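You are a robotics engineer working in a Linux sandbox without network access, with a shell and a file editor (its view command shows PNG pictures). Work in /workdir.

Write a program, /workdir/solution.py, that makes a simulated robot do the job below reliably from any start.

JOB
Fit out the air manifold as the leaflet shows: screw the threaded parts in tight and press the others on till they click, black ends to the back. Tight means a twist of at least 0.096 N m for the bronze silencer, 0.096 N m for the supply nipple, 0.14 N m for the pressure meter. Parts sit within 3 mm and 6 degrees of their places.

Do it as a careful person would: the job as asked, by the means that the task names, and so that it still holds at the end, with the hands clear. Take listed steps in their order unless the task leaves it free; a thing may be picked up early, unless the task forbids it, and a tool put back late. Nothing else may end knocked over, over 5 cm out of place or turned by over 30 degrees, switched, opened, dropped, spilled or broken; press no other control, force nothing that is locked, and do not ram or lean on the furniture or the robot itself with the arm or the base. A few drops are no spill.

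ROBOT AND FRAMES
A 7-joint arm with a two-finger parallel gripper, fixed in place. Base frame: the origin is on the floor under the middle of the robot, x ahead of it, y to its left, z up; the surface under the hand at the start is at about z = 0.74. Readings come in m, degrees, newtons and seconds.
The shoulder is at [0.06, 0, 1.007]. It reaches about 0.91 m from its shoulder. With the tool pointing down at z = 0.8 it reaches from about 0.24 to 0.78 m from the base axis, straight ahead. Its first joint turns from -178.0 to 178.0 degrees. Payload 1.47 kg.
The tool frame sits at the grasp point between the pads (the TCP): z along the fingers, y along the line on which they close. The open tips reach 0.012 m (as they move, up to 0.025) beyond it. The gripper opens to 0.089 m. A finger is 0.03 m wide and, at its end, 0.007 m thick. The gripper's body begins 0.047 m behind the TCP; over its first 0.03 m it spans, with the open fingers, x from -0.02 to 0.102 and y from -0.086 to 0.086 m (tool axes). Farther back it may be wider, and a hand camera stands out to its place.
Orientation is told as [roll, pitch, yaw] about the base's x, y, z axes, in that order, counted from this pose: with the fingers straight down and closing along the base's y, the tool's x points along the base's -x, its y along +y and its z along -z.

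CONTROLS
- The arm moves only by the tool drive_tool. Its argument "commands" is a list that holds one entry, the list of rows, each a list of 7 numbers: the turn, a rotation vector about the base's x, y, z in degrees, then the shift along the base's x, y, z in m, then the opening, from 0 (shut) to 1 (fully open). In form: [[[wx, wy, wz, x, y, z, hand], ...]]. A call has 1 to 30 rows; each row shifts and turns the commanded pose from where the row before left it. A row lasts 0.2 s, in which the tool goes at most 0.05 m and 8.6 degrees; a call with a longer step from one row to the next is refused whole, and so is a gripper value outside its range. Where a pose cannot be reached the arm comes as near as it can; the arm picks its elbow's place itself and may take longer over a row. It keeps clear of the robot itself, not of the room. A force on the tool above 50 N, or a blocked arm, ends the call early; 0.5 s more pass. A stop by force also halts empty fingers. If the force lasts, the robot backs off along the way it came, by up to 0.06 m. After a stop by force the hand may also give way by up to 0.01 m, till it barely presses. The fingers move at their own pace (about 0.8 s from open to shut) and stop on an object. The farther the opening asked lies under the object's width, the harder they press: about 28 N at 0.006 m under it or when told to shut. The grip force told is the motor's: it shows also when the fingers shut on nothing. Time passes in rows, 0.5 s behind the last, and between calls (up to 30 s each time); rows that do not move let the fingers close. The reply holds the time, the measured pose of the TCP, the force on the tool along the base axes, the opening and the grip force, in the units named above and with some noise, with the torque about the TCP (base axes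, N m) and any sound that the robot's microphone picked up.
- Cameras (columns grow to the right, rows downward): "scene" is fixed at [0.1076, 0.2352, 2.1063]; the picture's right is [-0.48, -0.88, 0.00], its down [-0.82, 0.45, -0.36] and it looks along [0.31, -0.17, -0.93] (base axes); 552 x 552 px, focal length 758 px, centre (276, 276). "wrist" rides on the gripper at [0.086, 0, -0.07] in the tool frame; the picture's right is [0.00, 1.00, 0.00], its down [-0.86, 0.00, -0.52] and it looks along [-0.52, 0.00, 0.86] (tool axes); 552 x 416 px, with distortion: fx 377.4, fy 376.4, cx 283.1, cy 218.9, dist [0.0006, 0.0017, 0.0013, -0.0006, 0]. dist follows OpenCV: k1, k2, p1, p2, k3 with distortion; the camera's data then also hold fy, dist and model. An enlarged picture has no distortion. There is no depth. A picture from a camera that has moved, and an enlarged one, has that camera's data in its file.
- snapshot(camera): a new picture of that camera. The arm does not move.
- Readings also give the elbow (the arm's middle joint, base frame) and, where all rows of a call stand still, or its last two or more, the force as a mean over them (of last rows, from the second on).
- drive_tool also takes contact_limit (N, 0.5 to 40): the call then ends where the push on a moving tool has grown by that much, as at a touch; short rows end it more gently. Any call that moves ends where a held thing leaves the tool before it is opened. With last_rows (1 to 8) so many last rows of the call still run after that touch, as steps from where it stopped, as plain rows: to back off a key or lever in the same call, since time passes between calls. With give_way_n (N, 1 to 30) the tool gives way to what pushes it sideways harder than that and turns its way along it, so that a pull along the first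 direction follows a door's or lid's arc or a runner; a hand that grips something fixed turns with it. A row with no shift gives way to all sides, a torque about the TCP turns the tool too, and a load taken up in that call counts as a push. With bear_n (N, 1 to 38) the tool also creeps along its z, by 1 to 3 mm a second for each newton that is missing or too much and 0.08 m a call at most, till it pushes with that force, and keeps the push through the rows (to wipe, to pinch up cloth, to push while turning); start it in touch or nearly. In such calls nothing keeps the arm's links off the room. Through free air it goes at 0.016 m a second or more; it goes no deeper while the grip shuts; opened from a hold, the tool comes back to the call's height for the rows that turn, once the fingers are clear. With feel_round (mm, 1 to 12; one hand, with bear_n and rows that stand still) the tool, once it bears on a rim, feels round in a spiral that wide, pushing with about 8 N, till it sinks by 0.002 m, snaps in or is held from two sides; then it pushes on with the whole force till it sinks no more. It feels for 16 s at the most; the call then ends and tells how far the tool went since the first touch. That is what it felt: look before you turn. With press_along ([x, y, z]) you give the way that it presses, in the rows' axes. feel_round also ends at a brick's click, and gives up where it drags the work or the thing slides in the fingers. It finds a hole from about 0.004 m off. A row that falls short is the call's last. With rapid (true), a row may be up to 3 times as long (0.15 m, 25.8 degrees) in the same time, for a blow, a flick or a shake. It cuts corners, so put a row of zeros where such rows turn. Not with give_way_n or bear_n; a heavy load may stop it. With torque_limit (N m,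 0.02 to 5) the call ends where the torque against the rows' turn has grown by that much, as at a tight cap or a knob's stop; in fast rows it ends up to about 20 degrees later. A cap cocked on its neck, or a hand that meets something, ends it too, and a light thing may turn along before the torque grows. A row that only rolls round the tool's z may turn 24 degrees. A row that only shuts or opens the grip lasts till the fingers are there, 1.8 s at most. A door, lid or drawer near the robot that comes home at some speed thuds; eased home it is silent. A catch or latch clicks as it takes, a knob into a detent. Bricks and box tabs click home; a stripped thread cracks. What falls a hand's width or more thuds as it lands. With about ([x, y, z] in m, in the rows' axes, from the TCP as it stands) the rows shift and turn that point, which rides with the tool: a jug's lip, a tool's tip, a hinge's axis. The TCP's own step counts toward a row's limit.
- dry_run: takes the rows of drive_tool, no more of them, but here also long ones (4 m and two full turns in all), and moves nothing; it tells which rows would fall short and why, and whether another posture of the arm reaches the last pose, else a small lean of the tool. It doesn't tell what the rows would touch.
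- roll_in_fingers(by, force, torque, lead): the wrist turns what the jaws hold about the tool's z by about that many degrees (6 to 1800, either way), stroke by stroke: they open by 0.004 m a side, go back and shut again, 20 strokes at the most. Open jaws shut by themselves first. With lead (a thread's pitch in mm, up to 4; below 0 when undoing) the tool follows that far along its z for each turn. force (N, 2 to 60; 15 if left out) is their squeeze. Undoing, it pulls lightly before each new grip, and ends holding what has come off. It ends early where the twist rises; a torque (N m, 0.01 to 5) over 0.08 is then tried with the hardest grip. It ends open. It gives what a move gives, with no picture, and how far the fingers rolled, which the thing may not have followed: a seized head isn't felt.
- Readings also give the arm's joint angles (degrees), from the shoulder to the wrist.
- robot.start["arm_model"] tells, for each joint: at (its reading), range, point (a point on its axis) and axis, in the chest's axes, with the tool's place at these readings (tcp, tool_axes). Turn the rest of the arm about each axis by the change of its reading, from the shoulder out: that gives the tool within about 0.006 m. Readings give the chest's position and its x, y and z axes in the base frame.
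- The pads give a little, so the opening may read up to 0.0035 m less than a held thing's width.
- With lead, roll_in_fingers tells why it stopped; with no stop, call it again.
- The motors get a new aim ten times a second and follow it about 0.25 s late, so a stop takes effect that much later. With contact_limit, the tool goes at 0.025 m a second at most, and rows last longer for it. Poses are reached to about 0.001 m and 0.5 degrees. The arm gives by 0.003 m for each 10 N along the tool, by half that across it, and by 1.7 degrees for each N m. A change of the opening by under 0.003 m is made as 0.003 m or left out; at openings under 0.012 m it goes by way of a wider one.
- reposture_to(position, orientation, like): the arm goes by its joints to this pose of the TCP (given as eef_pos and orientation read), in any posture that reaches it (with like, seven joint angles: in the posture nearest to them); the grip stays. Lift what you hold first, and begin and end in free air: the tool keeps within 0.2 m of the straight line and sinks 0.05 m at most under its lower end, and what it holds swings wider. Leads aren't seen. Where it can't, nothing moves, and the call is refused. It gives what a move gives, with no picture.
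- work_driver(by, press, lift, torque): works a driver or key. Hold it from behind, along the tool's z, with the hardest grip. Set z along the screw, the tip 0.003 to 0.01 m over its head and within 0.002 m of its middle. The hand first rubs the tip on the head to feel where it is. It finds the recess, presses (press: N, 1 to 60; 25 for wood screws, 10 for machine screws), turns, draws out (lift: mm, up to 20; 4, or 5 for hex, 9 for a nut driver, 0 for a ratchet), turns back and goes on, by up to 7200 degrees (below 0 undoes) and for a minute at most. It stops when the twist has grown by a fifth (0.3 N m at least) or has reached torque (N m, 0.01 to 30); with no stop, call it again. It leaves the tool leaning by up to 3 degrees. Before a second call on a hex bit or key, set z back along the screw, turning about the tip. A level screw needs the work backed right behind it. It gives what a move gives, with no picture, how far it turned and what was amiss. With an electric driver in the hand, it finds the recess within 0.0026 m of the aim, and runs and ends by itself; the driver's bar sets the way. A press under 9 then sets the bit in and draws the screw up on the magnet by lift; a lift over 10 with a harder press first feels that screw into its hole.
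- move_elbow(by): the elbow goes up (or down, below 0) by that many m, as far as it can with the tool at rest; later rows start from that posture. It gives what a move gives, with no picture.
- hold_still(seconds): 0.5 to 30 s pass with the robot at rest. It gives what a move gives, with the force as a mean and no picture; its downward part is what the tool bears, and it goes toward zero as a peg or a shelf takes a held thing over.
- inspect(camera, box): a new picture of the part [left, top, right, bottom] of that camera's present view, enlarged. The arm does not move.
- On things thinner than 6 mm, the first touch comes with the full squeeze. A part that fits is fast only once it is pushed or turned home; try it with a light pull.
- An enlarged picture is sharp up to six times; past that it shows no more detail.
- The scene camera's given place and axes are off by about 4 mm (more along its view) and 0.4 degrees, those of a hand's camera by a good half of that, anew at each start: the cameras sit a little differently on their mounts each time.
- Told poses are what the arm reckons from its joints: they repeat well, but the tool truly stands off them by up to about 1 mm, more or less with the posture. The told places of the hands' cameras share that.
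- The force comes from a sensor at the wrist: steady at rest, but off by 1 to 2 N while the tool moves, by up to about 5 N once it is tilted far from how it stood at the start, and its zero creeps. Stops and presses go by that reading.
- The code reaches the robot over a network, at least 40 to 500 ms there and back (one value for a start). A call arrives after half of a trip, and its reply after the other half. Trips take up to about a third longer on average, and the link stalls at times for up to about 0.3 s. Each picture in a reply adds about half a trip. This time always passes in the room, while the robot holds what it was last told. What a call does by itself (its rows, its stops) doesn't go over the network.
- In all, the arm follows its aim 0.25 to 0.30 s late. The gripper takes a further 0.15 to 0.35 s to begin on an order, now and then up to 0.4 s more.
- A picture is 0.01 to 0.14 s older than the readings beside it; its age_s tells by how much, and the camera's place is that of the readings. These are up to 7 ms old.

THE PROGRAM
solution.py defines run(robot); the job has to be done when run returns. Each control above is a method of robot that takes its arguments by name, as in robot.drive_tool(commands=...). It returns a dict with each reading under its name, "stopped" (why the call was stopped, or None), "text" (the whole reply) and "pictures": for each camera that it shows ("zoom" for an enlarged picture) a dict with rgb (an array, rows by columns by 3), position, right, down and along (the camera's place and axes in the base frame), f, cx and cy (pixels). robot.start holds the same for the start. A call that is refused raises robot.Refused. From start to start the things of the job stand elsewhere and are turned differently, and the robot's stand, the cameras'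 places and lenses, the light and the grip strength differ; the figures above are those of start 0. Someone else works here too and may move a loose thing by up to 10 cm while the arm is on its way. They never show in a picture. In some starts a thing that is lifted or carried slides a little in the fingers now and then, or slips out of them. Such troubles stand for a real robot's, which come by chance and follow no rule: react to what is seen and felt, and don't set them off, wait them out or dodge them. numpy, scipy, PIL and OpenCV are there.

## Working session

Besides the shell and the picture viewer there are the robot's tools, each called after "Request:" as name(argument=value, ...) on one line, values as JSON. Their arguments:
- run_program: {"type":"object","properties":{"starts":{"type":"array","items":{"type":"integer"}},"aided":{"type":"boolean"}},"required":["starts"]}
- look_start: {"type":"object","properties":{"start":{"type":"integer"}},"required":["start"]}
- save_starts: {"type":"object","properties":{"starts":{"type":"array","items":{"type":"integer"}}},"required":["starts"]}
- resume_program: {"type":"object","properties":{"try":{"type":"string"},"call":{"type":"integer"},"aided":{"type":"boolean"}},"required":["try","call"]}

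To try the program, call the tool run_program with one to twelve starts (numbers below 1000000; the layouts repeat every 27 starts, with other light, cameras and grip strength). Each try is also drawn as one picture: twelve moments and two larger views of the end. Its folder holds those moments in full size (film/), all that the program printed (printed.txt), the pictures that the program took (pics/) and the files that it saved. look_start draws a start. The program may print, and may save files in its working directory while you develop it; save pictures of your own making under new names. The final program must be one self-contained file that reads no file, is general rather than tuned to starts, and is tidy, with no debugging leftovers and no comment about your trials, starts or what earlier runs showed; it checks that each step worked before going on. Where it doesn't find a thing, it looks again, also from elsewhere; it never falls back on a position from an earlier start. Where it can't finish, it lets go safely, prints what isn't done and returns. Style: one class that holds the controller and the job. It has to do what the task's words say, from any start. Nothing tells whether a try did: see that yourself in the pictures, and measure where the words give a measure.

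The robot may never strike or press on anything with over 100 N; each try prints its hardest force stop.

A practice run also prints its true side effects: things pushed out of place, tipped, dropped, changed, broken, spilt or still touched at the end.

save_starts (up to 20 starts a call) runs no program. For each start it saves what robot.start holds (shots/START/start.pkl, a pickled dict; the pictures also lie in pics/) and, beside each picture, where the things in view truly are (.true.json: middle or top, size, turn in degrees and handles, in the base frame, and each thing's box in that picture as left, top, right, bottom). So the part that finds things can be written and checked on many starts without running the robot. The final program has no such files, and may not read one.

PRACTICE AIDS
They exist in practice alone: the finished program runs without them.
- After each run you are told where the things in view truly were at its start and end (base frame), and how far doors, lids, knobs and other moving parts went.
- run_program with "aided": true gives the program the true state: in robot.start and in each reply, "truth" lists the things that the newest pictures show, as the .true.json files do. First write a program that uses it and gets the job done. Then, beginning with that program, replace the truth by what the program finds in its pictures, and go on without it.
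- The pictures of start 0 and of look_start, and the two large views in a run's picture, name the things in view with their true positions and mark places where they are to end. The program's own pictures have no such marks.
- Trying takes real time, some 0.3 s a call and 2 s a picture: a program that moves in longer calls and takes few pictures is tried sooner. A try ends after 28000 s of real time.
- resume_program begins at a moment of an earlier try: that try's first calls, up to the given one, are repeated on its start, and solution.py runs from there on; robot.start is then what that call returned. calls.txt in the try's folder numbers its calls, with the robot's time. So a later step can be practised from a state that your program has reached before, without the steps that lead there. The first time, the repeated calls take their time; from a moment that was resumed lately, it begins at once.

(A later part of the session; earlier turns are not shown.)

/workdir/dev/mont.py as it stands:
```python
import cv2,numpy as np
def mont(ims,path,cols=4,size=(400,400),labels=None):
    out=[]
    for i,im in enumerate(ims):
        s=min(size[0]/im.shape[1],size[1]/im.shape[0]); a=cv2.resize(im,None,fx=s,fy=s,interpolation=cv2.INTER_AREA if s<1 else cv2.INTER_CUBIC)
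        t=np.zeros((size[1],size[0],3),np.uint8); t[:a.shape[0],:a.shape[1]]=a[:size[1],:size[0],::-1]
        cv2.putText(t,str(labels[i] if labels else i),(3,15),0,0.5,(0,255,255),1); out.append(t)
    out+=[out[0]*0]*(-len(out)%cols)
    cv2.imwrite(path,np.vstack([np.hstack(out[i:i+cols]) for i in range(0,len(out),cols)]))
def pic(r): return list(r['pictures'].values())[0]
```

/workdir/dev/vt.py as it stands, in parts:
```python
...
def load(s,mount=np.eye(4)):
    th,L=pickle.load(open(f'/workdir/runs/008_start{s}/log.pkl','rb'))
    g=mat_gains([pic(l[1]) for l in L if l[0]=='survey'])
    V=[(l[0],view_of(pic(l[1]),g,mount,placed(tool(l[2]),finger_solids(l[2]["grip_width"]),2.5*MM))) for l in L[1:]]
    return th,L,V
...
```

```bash
cd /workdir/dev; cat src/d_plan.py; cat p1.py
```

```text
from c_vision import *
#---


# ---------------------------------------------------------------- choosing grasps and places

LEANS = np.array([0, 12, -12, 25, -25, 35, -35, 45, -45, 53, -53, 59, -59, 64, -64])
HOVER = 0.04
TIP_GAP = 1.3 * MM


def reach(arm, goals, near, seeds=3):
    """For each goal the easiest posture that reaches it, and how awkward that is; infinite where there is none."""
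    index = arm.tree.query(pose_key(goals), seeds)[1]
    postures, reached = follow(arm, np.repeat(goals, seeds, axis=0), arm.postures[index.ravel()], 14, 8)
    costs = np.where(reached, strain(arm, postures) + 0.08 * np.abs(postures - near).sum(axis=1), np.inf)
    best = costs.reshape(-1, seeds).argmin(axis=1) + seeds * np.arange(len(goals))
    return postures[best], costs[best]


def hand_room(tools, opening, closed, level, obstacles):
    """The room that the hand leaves to the obstacles; the palm must also stay well off the bench."""
    bench = box(0, 2000, -2000, 2000, 0, level / MM)
    palm = clearance(placed(tools, PALM), joined([obstacles, bench])) - 4 * MM
    return np.minimum(palm, clearance(placed(tools, finger_solids(opening, closed)), obstacles, 0.006))


def arm_room(arm, postures, level, obstacles):
    return clearance(link_solids(arm, postures), joined([obstacles, box(250, 2000, -2000, 2000, 0, level / MM)]))


def hand_axes(grip, frame):
    """The ways to turn the hand so that it closes on a part by this grip and comes from above, more or less."""
    if grip.axis is None:
        lying = abs(frame[2, 2]) < 0.97
        first = unit(np.cross(frame[:3, 2], Z if lying else X))
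        closings = turn(frame[:3, 2], np.arange(0, 360, 180 if lying else 15))[:, :3, :3] @ first
    else:
        closings = np.outer([1, -1], frame[:3, :3] @ grip.axis)
    closings = closings[np.abs(closings[:, 2]) < 0.65]
    down = axes_along(closings * closings[:, 2:] - Z, closings)
    return (down[:, None] @ turn(Y, LEANS)[:, :3, :3]).reshape(-1, 3, 3)


def tops_for(kind, purpose):
    """The directions in a part that may point up once it is put down for that purpose."""
    if purpose != 'lay':
        return Z[None]
    if not kind.round:
        return np.array([Y, -Y])
    return turn(Z, np.arange(0, 360, 5))[:, :3, :3] @ turn(Y, -97 if kind.name == 'silencer' else -90)[:3, 2]


def top_in_hand(kind, purpose, axes):
    """For hands turned so on the part, the part's direction that ends on top, and whether the hand can do that."""
    tops = tops_for(kind, purpose)
    steep = -axes[:, :, 2] @ tops.T
    top = tops[(steep - 3 * np.abs(axes[:, :, 1] @ tops.T)).argmax(axis=1)]
    steep, level = -np.sum(axes[:, :, 2] * top, axis=1), np.abs(np.sum(axes[:, :, 1] * top, axis=1))
    return top, (steep > (0.997 if purpose == 'fit' else 0.38)) & (level < 0.2)


def grasp_places(kind, grip, frame, axes, purpose, floor):
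    """Where the fingers may sit for each turn of the hand: the TCP, a cost and the turn's number.

    The pads should cover much of the grip, and the fingertips must clear the ground both here and at the goal."""
    local = frame[:3, :3].T @ axes
    top = top_in_hand(kind, purpose, local)[0]
    sideways = np.arange(-14, 15, 2) if purpose != 'fit' else np.array([0] if kind.round else [0, -3, 3])
    aside, bite = (values[None] * MM for values in np.meshgrid(sideways, np.arange(-6, 22, 0.5), indexing='ij'))
    across, along = (((grip.points - grip.centre) @ local[..., None, k])[:, None, None, :, 0] for k in (0, 2))
    depth = np.minimum(14 * MM - np.abs(across - aside[..., None]), 15 * MM - np.abs(bite[..., None] - along - 16 * MM))
    cover = ramp(depth, 0, 2 * MM).mean(axis=-1)

    def lowest_tip(up):
        x, y, z = (up[:, None] @ local)[:, 0].T[..., None, None]
        return (up @ grip.centre)[:, None, None] + aside * x + bite * z - 15 * MM * abs(x) - (grip.width / 2 + 0.01) * abs(y)

    here = frame[2, 3] + lowest_tip(np.tile(frame[2, :3], (len(axes), 1))) - floor
    there = lowest_tip(top) - ((top @ kind.shape.corners.T).min(axis=1)[:, None, None] if purpose == 'lay' else 0)
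    least = 2.5 * MM if purpose == 'fit' else -3.5 * MM if purpose == 'stand' and kind.stem else TIP_GAP
    costs = (6 * (0.8 - cover).clip(0) + 150 * (TIP_GAP - there).clip(0) + 100 * (3 * MM - here).clip(0)
             + np.abs(aside) * (150 if purpose == 'fit' else 20) + 10 * np.abs(bite - 8 * MM))
    costs[(cover < 0.27) | (there < least)] = np.inf
    options = []
    for step in (0, 4 * MM, 8 * MM):
        allowed = np.where(here > TIP_GAP + step, costs, np.inf)
        turn_, column = np.nonzero(np.isfinite(allowed.min(axis=2)))
        options.append(np.stack([turn_, column, allowed.argmin(axis=2)[turn_, column]], axis=1))
    turn_, column, row = np.unique(np.concatenate(options), axis=0).T
    places = (carry(frame, grip.centre) + axes[turn_, :, 0] * aside[0, column, row, None]
              + axes[turn_, :, 2] * (bite[0, column, row, None] - tip_reach(grip.width)))
    return places, costs[turn_, column, row], turn_


def grasps(arm, near, kind, frame, purpose, floor, level, obstacles):
    """The ways to take a part for a purpose ('fit', 'stand' or 'lay'), the best first."""
    found = []
    for grip in kind.grips:
        axes = hand_axes(grip, frame)
        axes = axes[top_in_hand(kind, purpose, frame[:3, :3].T @ axes)[1]]
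        if not len(axes):
            continue
        tools = pose(carry(frame, grip.centre) - 0.017 * axes[:, :, 2], axes)
        postures, awkward = reach(arm, raised(tools, HOVER), near)
        fine = np.isfinite(awkward) & follow(arm, tools, postures, 4)[1] & (arm_room(arm, postures, level + HOVER, obstacles) > 0)
        if not fine.any():
            continue
        places, costs, number = grasp_places(kind, grip, frame, axes[fine], purpose, floor)
        costs += awkward[fine][number] + 1.5 * (kind.round and grip.axis is not None)
        order = np.argsort(costs)[:700]
        tools, costs, number = pose(places[order], axes[fine][number[order]]), costs[order], number[order]
        for slack in (12 * MM, 6 * MM):
            room = hand_room(tools, grip.width + slack, grip.width, level, obstacles)
            free = (room > 1.2 * MM) & (clearance(placed(tools, PALM), placed(frame, kind.shape.solids)) > 5 * MM)
            total = costs + 200 * (4 * MM - room).clip(0) + 60 * (12 * MM - slack)
            for k in (min(np.flatnonzero(free & (number == n)), key=total.__getitem__) for n in set(number[free])):
                found.append(Record(hand=inverse(frame) @ tools[k], width=grip.width, opening=grip.width + slack,
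                                    posture=postures[fine][number[k]], cost=total[k]))
    return sorted(found, key=lambda grasp: grasp.cost)


def goals_at(kind, purpose, hand, sites):
    """The poses in which a part, held so, could be left at the sites, and the sites' numbers."""
    top, possible = top_in_hand(kind, purpose, hand[None, :3, :3])
    rest = np.eye(4)
    if purpose == 'lay':
        rest = inverse(pose(axes=axes_along(top[0], np.cross(top[0], Z))))
        rest = pose(-np.append(carry(rest, kind.shape.middle)[:2], carry(rest, kind.shape.corners)[:, 2].min())) @ rest
    yaws = [0] if purpose == 'fit' and not kind.round else np.arange(0, 360, 15 if len(sites) < 5 else 30)
    goals = (sites[:, None] @ turn(Z, yaws) @ rest).reshape(-1, 4, 4)
    return goals, np.repeat(np.arange(len(sites)), len(yaws))


def placings(arm, near, kind, purpose, hand, width, sites, level, obstacles):
    """The ways to put down a part that is held so at one of the sites, the best first."""
    goals, site = goals_at(kind, purpose, hand, sites)
    tools = goals @ hand
    tip = tip_reach(width)
    corners = np.array([[x, y, tip, 1] for x in (-0.0155, 0.0155) for y in (-width / 2 - 0.01, width / 2 + 0.01)])
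    early = (sites[site, 2, 3] + 1.3 * MM - (tools[:, 2] @ corners.T).min(axis=1)).clip(0)
    room = hand_room(raised(tools, early + (3 * MM if purpose != 'fit' else 0)), width + 6 * MM, None, level, obstacles)
    free = np.flatnonzero(room > 1.0 * MM)
    if not len(free):
        return []
    postures, costs = reach(arm, raised(tools[free], 0.025), near, 2)
    costs[~follow(arm, tools[free], postures, 4)[1] | (arm_room(arm, postures, level + 0.025, obstacles) < 0)] = np.inf
    costs += 150 * (4 * MM - room[free]).clip(0) + 0.05 * site[free]
    if purpose == 'lay':
        costs += 0.03 * (angle(-goals[free, :3, 2], goals[free, :3, 3] * [1, 1, 0]) - 30).clip(0)
    return [Record(frame=goals[free[k]], site=site[free[k]], posture=postures[k], cost=costs[k], early=early[free[k]])
            for k in np.argsort(costs) if np.isfinite(costs[k])]


def free_spots(level, bench, obstacles, near):
    """Places on the bench within easy reach and with room all round, the handiest first."""
    grid = np.array([[x, y, level] for x in np.arange(0.36, 0.66, 0.04) for y in np.arange(-0.52, 0.53, 0.04)])
    grid = grid[[0.42 < np.hypot(x, y) < 0.66 and inside(bench, (x, y)) > 0.14 for x, y, _ in grid]]
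    frames = pose(grid)
    room = clearance(placed(frames, rod(2, 0, 60)), obstacles, 0.11)
    inward = pose(grid - 0.13 * unit(grid * [1, 1, 0]))
    costs = (30 * (0.11 - room) + 8 * (0.08 - clearance(placed(inward, rod(2, 0, 60)), obstacles, 0.08))
             + np.linalg.norm(grid - near, axis=1) + 3 * np.abs(np.hypot(grid[:, 0], grid[:, 1]) - 0.52))
    chosen = []
    for k in np.argsort(costs):
        if room[k] > 0.045 and all(np.linalg.norm(grid[k] - grid[other]) > 0.07 for other in chosen):
            chosen.append(k)
    return frames[chosen[:6]]
from vt import *
W=pickle.load(open('worlds.pkl','rb'))
for s in (S if len(sys.argv)<2 else eval(sys.argv[1])):
    st=pickle.load(open(f'/workdir/shots/{s}/start.pkl','rb')); arm=arm_from(st); q=np.radians(st['joint angles'])
    m,h,l,B,parts=W[s]; level=.74; parts=list(parts)
    fixed=joined([placed(m,MANIFOLD_SOLIDS),placed(h,HOLDER_SOLIDS),placed(l@inverse(LEAFLET_LEAN),LEAFLET_SOLIDS,6*MM),rod(190,500,1100,60,0)])
    done=[]; line=[]; t0=time.time()
    for name,x,y in STEPS:
        c=[i for i,p in enumerate(parts) if p[0]==name]
        if not c: continue
        k=KINDS[name]; frame=parts.pop(c[0])[1]; seat=m@pose([x*MM,y*MM,0])
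        frame=raised(frame,level-carry(frame,k.shape.corners)[:,2].min())
        ob=joined([fixed]+[placed(f,KINDS[n].shape.solids,1.5*MM) for n,f in parts]+done); floor=level; txt=name+':'
        for move in range(5):
            got=None
            for purpose in('fit','stand','lay'):
                gs=grasps(arm,q,k,frame,purpose,floor,level,ob)
                if not gs: continue
                sites=seat[None] if purpose=='fit' else h@pose([[a*MM,b*MM,0] for a,b in (WIDE_HOLES if k.torque else NARROW_HOLES)]) if purpose=='stand' and k.stem else free_spots(level,B,ob,frame[:3,3])
                for g in gs[:6]:
                    ps=placings(arm,g.posture,k,purpose,g.hand,g.width,sites,level,ob)
                    if ps: got=(purpose,g,ps[0],sites[ps[0].site]); break
                if got: break
            if not got: txt+='FAIL'; break
            purpose,g,p,site=got
            txt+=f'{purpose[0]}{g.width/MM:.0f}/{angle(g.hand[:3,2],-Z):.0f}({g.cost:.1f},{p.cost:.1f})'
            frame=p.frame; floor=site[2,3]; q=p.posture
            if purpose=='fit': break
        done.append(placed(seat,k.shape.solids)); line.append(txt)
    print(s,f'{time.time()-t0:.0f}s',' '.join(line))
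```

```bash
cd /workdir/dev; sed -i 's/,rod(190,500,1100,60,0)\])/])/' p1.py; cat vt.py; timeout 550 python p1.py "(1,3,5)"
```

```text
import sys; sys.path.insert(0,'/workdir/dev/src')
from d_plan import *
import pickle,time
from mont import mont,pic
S=(1,3,5,8,9,10,11,14,17,23,24,26)
NAMES={'pressure meter':'meter','bronze silencer':'silencer','supply nipple':'nipple','regulator cap':'cap','red solenoid valve':'red','green solenoid valve':'green','blue solenoid valve':'blue','blanking plate':'blank','hose fitting':'fitting','port stopper':'stopper'}
def tool(r): return pose(r['eef_pos'],Rotation.from_euler('xyz',r['orientation'],degrees=True).as_matrix()@FINGERS_DOWN)
def load(s,mount=np.eye(4)):
    th,L=pickle.load(open(f'/workdir/runs/008_start{s}/log.pkl','rb'))
    g=mat_gains([pic(l[1]) for l in L if l[0]=='survey'])
    V=[(l[0],view_of(pic(l[1]),g,mount,placed(tool(l[2]),finger_solids(l[2]["grip_width"]),2.5*MM))) for l in L[1:]]
    return th,L,V
def draw(view,items,zoom=1,reach=1,crop=None,others=None):
    im=(view.rgb*1.3).clip(0,255).astype(np.uint8)
    im=cv2.resize(im,None,fx=zoom,fy=zoom,interpolation=cv2.INTER_CUBIC)
    for shape,frame in items:
        e=find_edges(shape,frame,view,reach*MM,others)
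        if not e: continue
        for u,m,o,p in zip((project(view,e.points)+.5)*zoom-.5,e.merit,e.offsets,e.pitch):
            cv2.circle(im,(int(u[0]*16),int(u[1]*16)),20,(0,255,255) if m>0.3 and abs(o)<2*max(p,.25*MM) else (255,0,255),-1,cv2.LINE_AA,4)
    if crop is not None:
        shape,frame=items[0]; u=(project(view,carry(frame,shape.corners))+.5)*zoom
        c=(u.min(0)+u.max(0))/2; h=np.ptp(u,axis=0).max()*crop/2
        im=cv2.getRectSubPix(im,(int(2*h),int(2*h)),tuple(map(float,c)))
    return im
1 5s meter:f40/1(0.4,0.1) silencer:l22/87(0.7,0.7)l22/97(0.1,0.1)l22/97(0.0,0.1)l22/97(0.0,0.1)l22/97(0.0,0.1) silencer:l22/110(0.6,0.6)l22/97(0.1,0.1)l22/97(0.0,0.1)l22/97(0.0,0.1)l22/97(0.0,0.1) nipple:l22/79(0.5,0.5)l22/78(0.1,0.2)s22/26(5.5,0.5)f22/0(1.7,0.2) cap:f30/1(0.2,0.3) red:l62/90(0.2,0.4)s62/65(3.0,1.1)f62/0(0.4,0.2) green:s62/63(2.3,0.8)f62/0(0.3,0.3) blue:l62/78(2.1,0.7)s62/65(3.5,1.0)f62/0(0.4,0.4) blank:f62/3(0.5,0.3) fitting:s16/25(4.3,0.5)f16/0(0.9,0.3) fitting:l16/125(2.8,1.0)s16/31(5.1,0.6)f16/0(1.0,0.2) fitting:l16/102(0.3,0.1)l16/102(0.3,0.1)l16/102(0.3,0.1)l16/102(0.3,0.1)l16/102(0.3,0.1) stopper:l16/90(0.2,0.1)s16/31(5.3,0.5)f16/0(0.8,0.3)
3 4s meter:f40/1(0.3,0.1) silencer:l22/86(0.6,0.5)l22/85(0.1,0.2)l22/85(0.2,0.2)l22/85(0.2,0.2)l22/85(0.2,0.2) silencer:l22/97(1.2,0.5)l22/97(0.0,0.3)l22/97(0.0,0.3)l22/97(0.0,0.3)l22/97(0.0,0.3) nipple:l22/101(0.4,0.6)s22/26(5.9,0.6)f22/0(1.7,0.2) cap:f30/0(0.2,0.2) red:l62/91(0.3,0.5)s62/65(3.5,1.2)f62/0(0.4,0.5) green:s62/64(2.3,0.6)f62/0(0.3,0.5) blue:l62/90(0.2,0.5)s62/65(3.0,1.2)f62/0(0.4,0.5) blank:f62/0(0.1,0.4) fitting:s16/31(4.9,0.6)f16/0(0.9,0.2) fitting:s16/37(5.5,0.5)f16/0(0.9,0.2) fitting:l16/155(2.9,1.7)s16/31(5.9,0.5)f16/0(1.0,0.3) stopper:s16/31(4.0,0.3)f16/0(0.9,0.2)
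5 4s meter:f40/1(0.2,0.1) silencer:l22/98(0.6,0.3)l22/97(0.1,0.1)l22/97(0.1,0.1)l22/97(0.1,0.1)l22/97(0.1,0.1) silencer:l22/71(0.6,1.3)l22/97(0.2,0.1)l22/97(0.0,0.0)l22/97(0.0,0.0)l22/97(0.0,0.0) nipple:FAIL cap:f30/1(0.4,0.3) red:l62/90(0.1,0.1)s62/65(3.3,0.9)f62/0(0.4,0.4) green:FAIL blue:s62/63(4.2,0.6)f62/0(0.3,0.2) blank:f62/1(0.4,0.5) fitting:l16/90(0.2,0.4)s16/37(5.8,0.5)f16/0(0.9,0.3) fitting:l16/102(0.4,0.6)s16/31(5.1,0.6)f16/0(0.9,0.3) fitting:l31/90(4.8,0.4)s16/37(6.1,0.6)f16/0(0.9,0.3) stopper:l16/90(0.4,0.4)s16/31(5.4,0.6)f16/0(0.9,0.2)
```

View /workdir/start0/pics/000_scene.png

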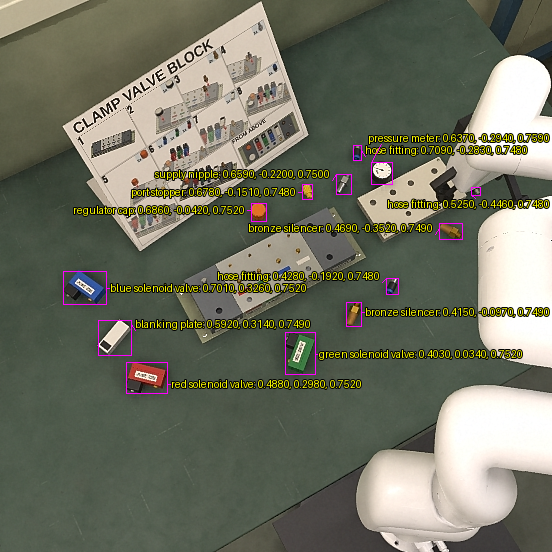

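```bash
cd /workdir/dev; cat collect.py; cat v11.py; ls /workdir/runs /workdir/shots/1
```

```text
import sys; sys.path.insert(0,'/workdir/dev/src')
from a_geom import *
import pickle
def run(robot):
    sys.stdout=open('out.txt','w',buffering=1)
    arm=arm_from(robot.start); S=Record(q=np.radians(robot.start['joint angles']),last=robot.start); log=[]
    truth={(t['name'],tuple(t['centre'])):t for t in robot.start['truth']}
    things=[t for t in truth.values() if 'leaf' not in t['name']]
    obst=joined([box(0,1500,-1000,1000,0,790),box(720,1000,-330,330,740,850),box(770,1000,-330,330,740,930),box(810,1000,-330,330,740,1020)])
    def clear(q):
        T=forward(arm,q)[0]
        return np.minimum(clearance(placed(T,joined([PALM,finger_solids(0.089)])),obst),clearance(link_solids(arm,q),obst))
    def go(q):
        for lift in (0,0.05,0.1,0.2,0.3):
            e=np.array([S.q,q]); T=forward(arm,e)[0]; T[:,2,3]+=lift; T[:,:2,3]*=1-lift*.7
            v=follow(arm,T,e)[0] if lift else e
            way=[S.q,v[0],v[1],q]
            if all(clear(np.linspace(a,b,20)).min()>0.005 for a,b in zip(way,way[1:])): break
        else: print('no way'); return False
        for a,b in zip(way,way[1:]):
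            if np.abs(a-b).max()<1e-3: continue
            n=int(np.ceil(np.abs(a-b)[:6].max()/1.2))
            for w in np.linspace(a,b,n+1)[1:]:
                T=forward(arm,w[None])[0][0]
                try: S.last=robot.reposture_to(position=T[:3,3].tolist(),orientation=Rotation.from_matrix(T[:3,:3]@FINGERS_DOWN).as_euler('xyz',degrees=True).tolist(),like=np.degrees(w).tolist())
                except robot.Refused as e: print('refused',e,np.degrees(w).round()); return False
                S.q=np.radians(S.last['joint angles']); print(S.last['t'],np.degrees(w).round(),np.degrees(S.q-w).round(),S.last['stopped'])
        S.last=robot.hold_still(seconds=0.5)
        return True
    def view(target,dist,tilts,away=None):
        g=np.array(np.meshgrid(tilts,np.arange(0,360,45),np.arange(0,360,45))).reshape(3,-1)
        cam=pose(target)@turn(Z,g[1])@turn(Y,g[0])@turn(Z,g[2])@pose([0,0,dist],FINGERS_DOWN)
        G=cam@inverse(pose(CAMERA_PLACE,CAMERA_AXES)); k=3
        i=arm.tree.query(pose_key(G),k)[1]; G=np.repeat(G,k,0); cam=np.repeat(cam,k,0)
        q,ok=follow(arm,G,arm.postures[i.ravel()],14,8)
        c=strain(arm,q)+0.3*np.abs(q-S.q).sum(1)+0.01*np.repeat(g[0],k)+np.where(ok&(clear(q)>0.015),0,np.inf)
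        if away is not None: c+=0.1*(40-angle(cam[:,:3,2],away)).clip(0)
        j=c.argmin()
        if np.isfinite(c[j]) and go(q[j]): return cam[j,:3,2]
        print('no view',target)
    def snap(tag):
        r=robot.snapshot(camera='wrist'); log.append((tag,r,S.last)); return r['pictures']['wrist']
    def zoom(tag,P,rad):
        T=pose(S.last['eef_pos'],Rotation.from_euler('xyz',S.last['orientation'],degrees=True).as_matrix()@FINGERS_DOWN)@pose(CAMERA_PLACE,CAMERA_AXES)
        d=carry(inverse(T),P); u=377*d[:2]/d[2]+[283,219]; h=max(377*rad/d[2],35)
        if not(30<u[0]<522 and 30<u[1]<290): return False
        r=robot.inspect(camera='wrist',box=[int(max(0,u[0]-h)),int(max(0,u[1]-h)),int(min(552,u[0]+h)),int(min(416,u[1]+h))]); log.append((tag,r,S.last)); return True
    log.append(('start',robot.start,robot.start))
    T=forward(arm,S.q[None])[0]; T[0,2,3]=1.12; T[0,:2,3]*=0.95
    seen=set()
    for x,y in ((0.45,-0.36),(0.7,-0.36),(0.68,0),(0.45,0),(0.45,0.36),(0.7,0.36)):
        if view([x,y,0.74],0.42,[0,15,30]) is None: continue
        snap('survey')
        for i,t in enumerate(things):
            if i not in seen and zoom(('far',i),np.array(t['centre']),0.055): seen.add(i)
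    for P in ([0.59,0.04,0.776],[0.57,-0.29,0.758]):
        a=None
        for k in range(2):
            a=view(P,0.27,[15,30],a); snap('fixture')
    for i in sorted(range(len(things)),key=lambda i:things[i]['centre'][1]):
        a=None;P=np.array(things[i]['centre'])
        for k in range(2):
            a=view(P,0.21,[15,30,45],a)
            if a is not None: zoom(('near',i),P,0.055 if 'valve' in things[i]['name'] or 'blank' in things[i]['name'] else 0.04)
    pickle.dump((things,log),open('log.pkl','wb'))
from vt import *
OUT={}; F=pickle.load(open('fix.pkl','rb')); ims=[];lab=[]; tr={}; fa={}
for s in S:
    m,h,l,mount=F[s]; th,L,V=load(s,mount); t0=time.time()
    sv=[v for t,v in V if t=='survey']
    sc=L[0][1]['pictures']['scene']; sc=view_of(sc,mat_gains([sc]))
    l=find_fixture(LEAFLET,[sc]+sv,pose([0,0,.74])@turn(Y,29),'white',90*MM,LEAFLET.middle,0.12); t1=time.time()
    fixed=joined([placed(m,joined([box(-55,55,-158,152,-36,0),box(-62,62,-181,175,-36,-32)])),placed(h,box(-50,50,-96,96,-18,0)),placed(l.frame,box(-3,20,-215,215,0,310))])
    B=bench_outline([sc]+sv,.74); raw=find_parts(KINDS.values(),sv,.74,B,fixed); f=distinct(raw,[x[0] for x in STEPS]); OUT[s]=(m,h,l.frame,B,[(x.kind.name,x.frame) for x in f])
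    miss=[]
    for t in th:
        c=[x for x in f if x.kind.name==NAMES[t['name']] and np.linalg.norm(carry(x.frame,x.kind.shape.middle)-t['centre'])<.012]
        if c:
            c[0].ok=1; tr.setdefault(c[0].kind.name,[]).append((c[0].share,c[0].gain/c[0].kind.shape.size))
            if abs(angle(c[0].frame[:3,2],Z)-t['tilt'])>15: miss.append(('tilt',t['name'],t['tilt'],round(angle(c[0].frame[:3,2],Z))))
        else:
            miss.append((t['name'],t['tilt']))
            for v in sv:
                if in_sight(v,np.array([t['centre']]))[0]:
                    ims.append(cv2.getRectSubPix((v.rgb*1.3).clip(0,255).astype(np.uint8),(90,90),tuple(map(float,project(v,np.array(t['centre']))))));lab.append(f"{s} {t['name']}")
    print(s,f'{t1-t0:.1f} {time.time()-t1:.1f}s L {l.share:.2f}',len(raw),'miss',miss,'false',[f'{x.kind.name} {x.share:.2f} {x.gain/x.kind.shape.size:.2f} {x.frame[:2,3].round(2)}' for x in f if not hasattr(x,'ok')])
for k,v in tr.items(): print(k,np.percentile(v,[0,10,50],axis=0).T.round(2).tolist())
mont(ims,'/workdir/tmp/a.png',8,(200,200),lab)
pickle.dump(OUT,open('worlds.pkl','wb'))
/workdir/runs:
003_start1
004_start0
005_start0
006_start0
007_start0
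008_start1
008_start10
008_start11
008_start14
008_start17
008_start23
008_start24
008_start26
008_start3
008_start5
008_start8
008_start9

/workdir/shots/1:
pics
start.pkl
```

```bash
cd /workdir/runs; ls 007_start0 007_start0/pics | head -30; cut -c1-330 007_start0/calls.txt | sed -n '1,200p' | grep -v -e snapshot -e inspect | tail -32; cat ../dev/base.py | head -70
```

```text
007_start0:
calls.txt
film
film.png
log.pkl
out.txt
pics
printed.txt
solution.py

007_start0/pics:
000_scene.json
000_scene.png
000_wrist.json
000_wrist.png
016_zoom.json
016_zoom.png
019_zoom.json
019_zoom.png
022_zoom.json
022_zoom.png
023_zoom.json
023_zoom.png
028_zoom.json
028_zoom.png
032_zoom.json
032_zoom.png
034_zoom.json
034_zoom.png
036_zoom.json
39 52.8 s drive_tool
40 54.8 s drive_tool
41 56.3 s drive_tool
42 57.5 s reposture_to
43 58.8 s drive_tool
44 60.0 s drive_tool
46 62.3 s drive_tool
47 63.4 s hold_still
48 64.7 s drive_tool
49 65.9 s drive_tool
50 67.1 s drive_tool
51 68.4 s drive_tool
52 69.6 s drive_tool
53 70.8 s drive_tool
54 72.1 s drive_tool
55 73.3 s drive_tool
56 74.5 s drive_tool
57 75.8 s drive_tool
59 77.2 s drive_tool
60 78.4 s drive_tool
61 79.6 s drive_tool
62 80.9 s drive_tool
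63 82.1 s drive_tool
64 83.4 s drive_tool
65 84.6 s drive_tool
66 85.8 s drive_tool
67 87.1 s drive_tool
68 88.3 s drive_tool
69 89.6 s drive_tool
70 90.8 s drive_tool
71 92.2 s drive_tool
72 93.7 s drive_tool
import numpy as np, pickle, os, sys, time
from kin import *
def rot(r): return E(*r['orientation'])
def proj(c,P):
    d=np.array(P)-c['position']; z=d@c['along']
    return np.stack([c['cx']+c['f']*(d@c['right'])/z, c['cy']+c.get('fy',c['f'])*(d@c['down'])/z],-1)
CAM=np.array([0.086,0,-0.07]); LOOK=np.array([-0.5189,0,0.8548])
class C:
    def __init__(s,robot):
        s.r=robot; s.last=robot.start; s.log=[]; s.g=1.0
        st=robot.start if 'arm_model' in robot.start else pickle.load(open('/workdir/shots/0/start.pkl','rb'))
        s.arm=Arm(st)
    def show(s,tag='',full=False):
        l=s.last
        print(tag,l['t'],l['eef_pos'],l['orientation'],'F',l['contact_force'],'T',l['ft_torque'],'w',l['grip_width'],l['gripper_force'],l['stopped'],l.get('joint angles'))
        known=('t:','eef_pos','orientation','contact_force','ft_torque','grip_width','gripper_force','joint angles','elbow','chest','joints allow')
        for x in l['text'].split('\n'):
            if not x.startswith(known): print('     >>',x)
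    def p(s): return np.array(s.last['eef_pos'])
    def R(s): return rot(s.last)
    def rows(s,rows,tag='rows',**k):
        s.last=s.r.drive_tool(commands=[[list(map(float,r)) for r in rows]],**k); s.show(tag)
    def go(s,p,R=None,g=None,step=0.04,still=2,**k):
        if g is not None: s.g=g
        p0=s.p();R1=s.R()
        if R is None: R=R1
        w=Rot.from_matrix(R@R1.T).as_rotvec(degrees=True);d=np.array(p)-p0
        n=int(min(30-still,max(1,np.ceil(np.linalg.norm(w)/8),np.ceil(np.linalg.norm(d)/step))))
        s.rows([[*(w/n),*(d/n),s.g]]*n+[[0,0,0,0,0,0,s.g]]*still,'go',**k)
    def grip(s,w):
        s.g=float(np.clip(w/0.0889,0,1)); s.rows([[0,0,0,0,0,0,s.g]],'grip')
    def jump(s,p,R):
        q,e=s.arm.solve(p,R)
        s.last=s.r.reposture_to(position=list(map(float,p)),orientation=list(map(float,rpy(R))),like=list(map(float,np.degrees(q))))
        s.show('jump %s %.4f'%(np.degrees(q).round(0),e))
    def hold(s,t=0.5):
        s.last=s.r.hold_still(seconds=t); s.show('hold')
    def snap(s,tag,cam='wrist'):
        r=s.r.snapshot(camera=cam); s.log.append((tag,r,s.last)); return r['pictures'][cam]
    def zoom(s,tag,box,cam='wrist'):
        r=s.r.inspect(camera=cam,box=[int(b) for b in box]); s.log.append((tag,r,s.last)); return r['pictures']['zoom']
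    def cam(s):
        R=s.R(); return dict(position=s.p()+R@CAM,right=R[:,1],down=R@[-0.8548,0,-0.5189],along=R@LOOK,f=377.4,cx=283.1,cy=218.9)
    def zoomat(s,tag,P,r,cam='wrist'):
        k=s.cam() if cam=='wrist' else s.scene
        u=proj(k,P); h=k['f']*r/np.linalg.norm(P-k['position']); H=416 if cam=='wrist' else 552
        return s.zoom(tag,[max(0,u[0]-h),max(0,u[1]-h),min(552,u[0]+h),min(H,u[1]+h)],cam)
    def save(s): pickle.dump(s.log,open('log.pkl','wb'))
    def fine(s,p,R,n=2):
        for i in range(n): s.go(p,R,still=2)
def quiet():
    sys.stdout=open('out.txt','w',buffering=1)
O=np.array([0.5664,0.0016,0.776])
```

```bash
cd /workdir/runs; cut -c1-420 007_start0/printed.txt | tail -30; python -c "
import pickle
L=pickle.load(open('007_start0/log.pkl','rb'))
print(type(L),len(L))
th,L=pickle.load(open('008_start1/log.pkl','rb'))
print(L[1][2]['text']); print([ (t['name']) for t in L[0][1]['truth']]); print(L[0][1]['truth'][0])
"
```

```text
<class 'list'> 11
t: 5.0
eef_pos: [0.45, -0.2347, 1.0315]
orientation: [0.0, 1.2, -90.0]
contact_force: [-0.3, -0.2, -0.1]
mean force: [-0.13, -0.3, -0.06]
ft_torque: [0.02, -0.05, 0.0]
grip_width: 0.0887
gripper_force: 0.0
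joint angles: [-29.0, -4.1, -2.4, 110.8, 0.9, 74.0, -121.7]
elbow: [0.086, -0.0171, 1.303]
chest position: [-0.0002, -0.0, 1.0069]
chest axes: [[1.0, 0.0, 0.0], [0.0, 1.0, 0.0], [0.0, 0.0, 1.0]]
['red solenoid valve', 'green solenoid valve', 'blue solenoid valve', 'blanking plate', 'hose fitting', 'hose fitting', 'hose fitting', 'port stopper', 'bronze silencer', 'bronze silencer', 'supply nipple', 'pressure meter', 'regulator cap']
{'name': 'red solenoid valve', 'centre': [0.64, 0.372, 0.752], 'size': [0.024, 0.062, 0.05], 'yaw': 102.0, 'tilt': 90, 'foot_top_z': [0.74, 0.764]}
```

```bash
cd /workdir/runs; cut -c1-260 007_start0/out.txt | tail -48; ls 007_start0/pics | wc -l; grep -c drive 007_start0/calls.txt; grep -h '>>' 00[4-7]_start0/out.txt | cut -c1-200| sed 's/[0-9.-]\+/N/g' | sort | uniq -c | sort -rn | head -20
```

```text
     >> mean force: [-0.65, -0.75, 2.36]
rows 65.9 [0.6007, 0.122, 0.8175] [0.0, 0.0, -180.0] F [-1.4, -0.8, 4.6] T [0.06, 0.01, 0.0] w 0.0296 28.0 None [12.4, 26.5, 0.3, 107.4, -0.2, 46.1, 12.8]
     >> mean force: [-1.23, -0.91, 4.49]
rows 67.1 [0.6007, 0.122, 0.8175] [-0.1, 0.1, -179.9] F [-1.1, 0.0, 5.7] T [0.09, 0.01, -0.01] w 0.0296 27.9 None [12.3, 26.5, 0.4, 107.5, -0.1, 46.0, 12.7]
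     >> mean force: [-1.08, -0.05, 5.74]
rows 68.4 [0.6008, 0.1219, 0.8175] [-0.1, 0.1, -179.9] F [-1.8, -0.1, 7.3] T [0.07, 0.04, -0.01] w 0.0296 27.4 None [12.3, 26.5, 0.4, 107.4, -0.1, 46.0, 12.7]
     >> mean force: [-1.8, -0.09, 7.31]
rows 69.6 [0.601, 0.1219, 0.8175] [-0.1, 0.1, -179.9] F [-2.6, -0.2, 9.0] T [0.05, 0.07, -0.01] w 0.0296 28.3 None [12.3, 26.5, 0.4, 107.4, -0.1, 46.0, 12.7]
     >> mean force: [-2.66, -0.29, 9.03]
rows 70.8 [0.6009, 0.1219, 0.8174] [-0.1, 0.2, -180.0] F [-1.9, -0.8, 10.1] T [0.05, 0.05, -0.01] w 0.0296 27.6 None [12.4, 26.5, 0.3, 107.5, -0.2, 45.8, 12.8]
     >> mean force: [-1.97, -0.81, 10.12]
rows 72.1 [0.6012, 0.122, 0.8172] [-0.1, 0.2, -180.0] F [-2.1, -0.9, 11.3] T [0.05, 0.06, -0.01] w 0.0296 28.4 None [12.4, 26.5, 0.3, 107.4, -0.2, 45.8, 12.8]
     >> mean force: [-2.23, -0.87, 11.36]
rows 73.3 [0.6022, 0.1222, 0.817] [-0.1, 0.3, -180.0] F [-2.2, -0.8, 12.4] T [0.03, 0.06, -0.01] w 0.0296 28.4 None [12.4, 26.7, 0.3, 107.3, -0.2, 45.7, 12.8]
     >> mean force: [-2.36, -0.93, 12.52]
rows 74.5 [0.6024, 0.1223, 0.817] [-0.1, 0.3, -180.0] F [-1.7, -0.8, 12.2] T [0.04, 0.05, -0.01] w 0.0296 28.2 None [12.4, 26.7, 0.3, 107.3, -0.2, 45.7, 12.8]
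     >> mean force: [-1.9, -0.86, 12.34]
rows 75.8 [0.6026, 0.1224, 0.817] [0.0, 0.4, 180.0] F [-2.5, -1.7, 14.4] T [0.01, 0.05, 0.0] w 0.0296 27.9 None [12.5, 26.7, 0.3, 107.2, -0.3, 45.7, 12.9]
     >> mean force: [-2.57, -1.79, 14.53]
[{'name': 'regulator cap', 'centre': [0.604, 0.122, 0.8], 'size': [0.03, 0.03, 0.024], 'yaw': 73.0, 'tilt': 3, 'foot_top_z': [0.786, 0.813]}]
rows 77.2 [0.6027, 0.1222, 0.817] [-0.1, 0.5, -180.0] F [-0.7, -0.4, 12.1] T [0.03, 0.02, 0.0] w 0.0296 28.1 None [12.4, 26.7, 0.3, 107.4, -0.2, 45.5, 12.8]
     >> mean force: [-0.96, -0.58, 12.72]
rows 78.4 [0.6027, 0.1222, 0.817] [-0.1, 0.5, -180.0] F [0.0, -0.5, 10.6] T [0.07, -0.02, 0.0] w 0.0296 27.6 None [12.4, 26.7, 0.3, 107.4, -0.2, 45.5, 12.8]
     >> mean force: [-0.01, -0.34, 10.85]
rows 79.6 [0.6027, 0.1221, 0.817] [-0.1, 0.5, -180.0] F [0.2, -0.4, 10.6] T [0.06, -0.01, 0.0] w 0.0296 28.5 None [12.4, 26.7, 0.3, 107.4, -0.2, 45.5, 12.8]
     >> mean force: [0.11, -0.33, 10.58]
rows 80.9 [0.6027, 0.1221, 0.817] [-0.1, 0.5, -180.0] F [0.8, -0.1, 8.9] T [0.05, -0.06, 0.0] w 0.0296 27.9 None [12.4, 26.6, 0.3, 107.4, -0.2, 45.5, 12.8]
     >> mean force: [0.87, -0.14, 8.89]
rows 82.1 [0.6025, 0.122, 0.8171] [-0.1, 0.5, -179.9] F [1.6, 0.0, 7.3] T [0.08, -0.07, 0.0] w 0.0296 27.7 None [12.4, 26.6, 0.3, 107.5, -0.2, 45.5, 12.8]
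     >> mean force: [1.62, 0.03, 7.22]
rows 83.4 [0.6022, 0.1219, 0.8171] [-0.1, 0.4, -179.9] F [2.0, 0.1, 5.7] T [0.08, -0.1, 0.0] w 0.0296 28.1 None [12.4, 26.5, 0.3, 107.5, -0.2, 45.5, 12.7]
     >> mean force: [2.21, 0.15, 5.59]
rows 84.6 [0.6019, 0.1219, 0.8171] [0.0, 0.3, -180.0] F [1.6, -0.7, 4.7] T [0.06, -0.09, 0.01] w 0.0296 28.1 None [12.4, 26.5, 0.3, 107.5, -0.2, 45.6, 12.8]
     >> mean force: [1.88, -0.69, 4.46]
rows 85.8 [0.6016, 0.1218, 0.8171] [-0.1, 0.2, -180.0] F [1.0, -0.2, 3.4] T [0.08, -0.06, 0.0] w 0.0296 27.3 None [12.4, 26.6, 0.3, 107.4, -0.2, 45.8, 12.8]
     >> mean force: [1.1, -0.17, 3.48]
rows 87.1 [0.6004, 0.1218, 0.8168] [-0.1, 0.1, -180.0] F [1.0, 0.0, 2.8] T [0.05, -0.07, -0.01] w 0.0296 27.9 None [12.4, 26.5, 0.3, 107.6, -0.2, 45.9, 12.7]
     >> mean force: [1.04, -0.02, 2.49]
rows 88.3 [0.6001, 0.1215, 0.8177] [-0.1, 0.1, -180.0] F [-0.1, -0.5, 0.0] T [0.06, 0.0, 0.0] w 0.0296 27.9 None [12.3, 26.3, 0.4, 107.6, -0.2, 46.0, 12.7]
     >> mean force: [-0.75, -0.86, 0.06]
rows 89.6 [0.6001, 0.1215, 0.8187] [0.0, 0.0, -180.0] F [0.0, -0.9, -0.2] T [0.12, 0.01, -0.01] w 0.0296 27.7 None [12.3, 26.3, 0.4, 107.5, -0.2, 46.2, 12.7]
     >> mean force: [-0.06, -0.79, -0.15]
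rows 90.8 [0.6002, 0.1213, 0.8198] [0.0, 0.0, -180.0] F [-0.1, -0.6, 0.0] T [0.08, -0.01, -0.01] w 0.0296 27.8 None [12.3, 26.2, 0.4, 107.5, -0.2, 46.3, 12.7]
     >> mean force: [-0.15, -0.57, -0.11]
grip 92.2 [0.6002, 0.1213, 0.8198] [0.0, 0.0, -180.0] F [0.0, -0.5, 0.1] T [0.07, 0.01, -0.01] w 0.0496 0.0 None [12.3, 26.2, 0.4, 107.5, -0.2, 46.3, 12.7]
     >> mean force: [-0.13, -0.53, 0.04]
go 93.7 [0.6, 0.122, 0.8997] [0.0, 0.0, -180.0] F [-0.1, -0.2, 0.0] T [0.02, -0.01, -0.01] w 0.0496 0.1 None [12.3, 19.4, 0.5, 103.2, -0.1, 57.3, 12.8]
     >> mean force: [-0.47, -0.35, 0.48]
26
52
     56      >> mean force: [N, N, N]
      3      >> strokes: N
      3      >> stopped: the jaws are shut, and hold nothing
      3      >> fingers rolled: N
      1      >> stopped in row N: the force on the tool changed by as much as was asked; the commanded pose now lies on the row's line, as far along as the tool got
```

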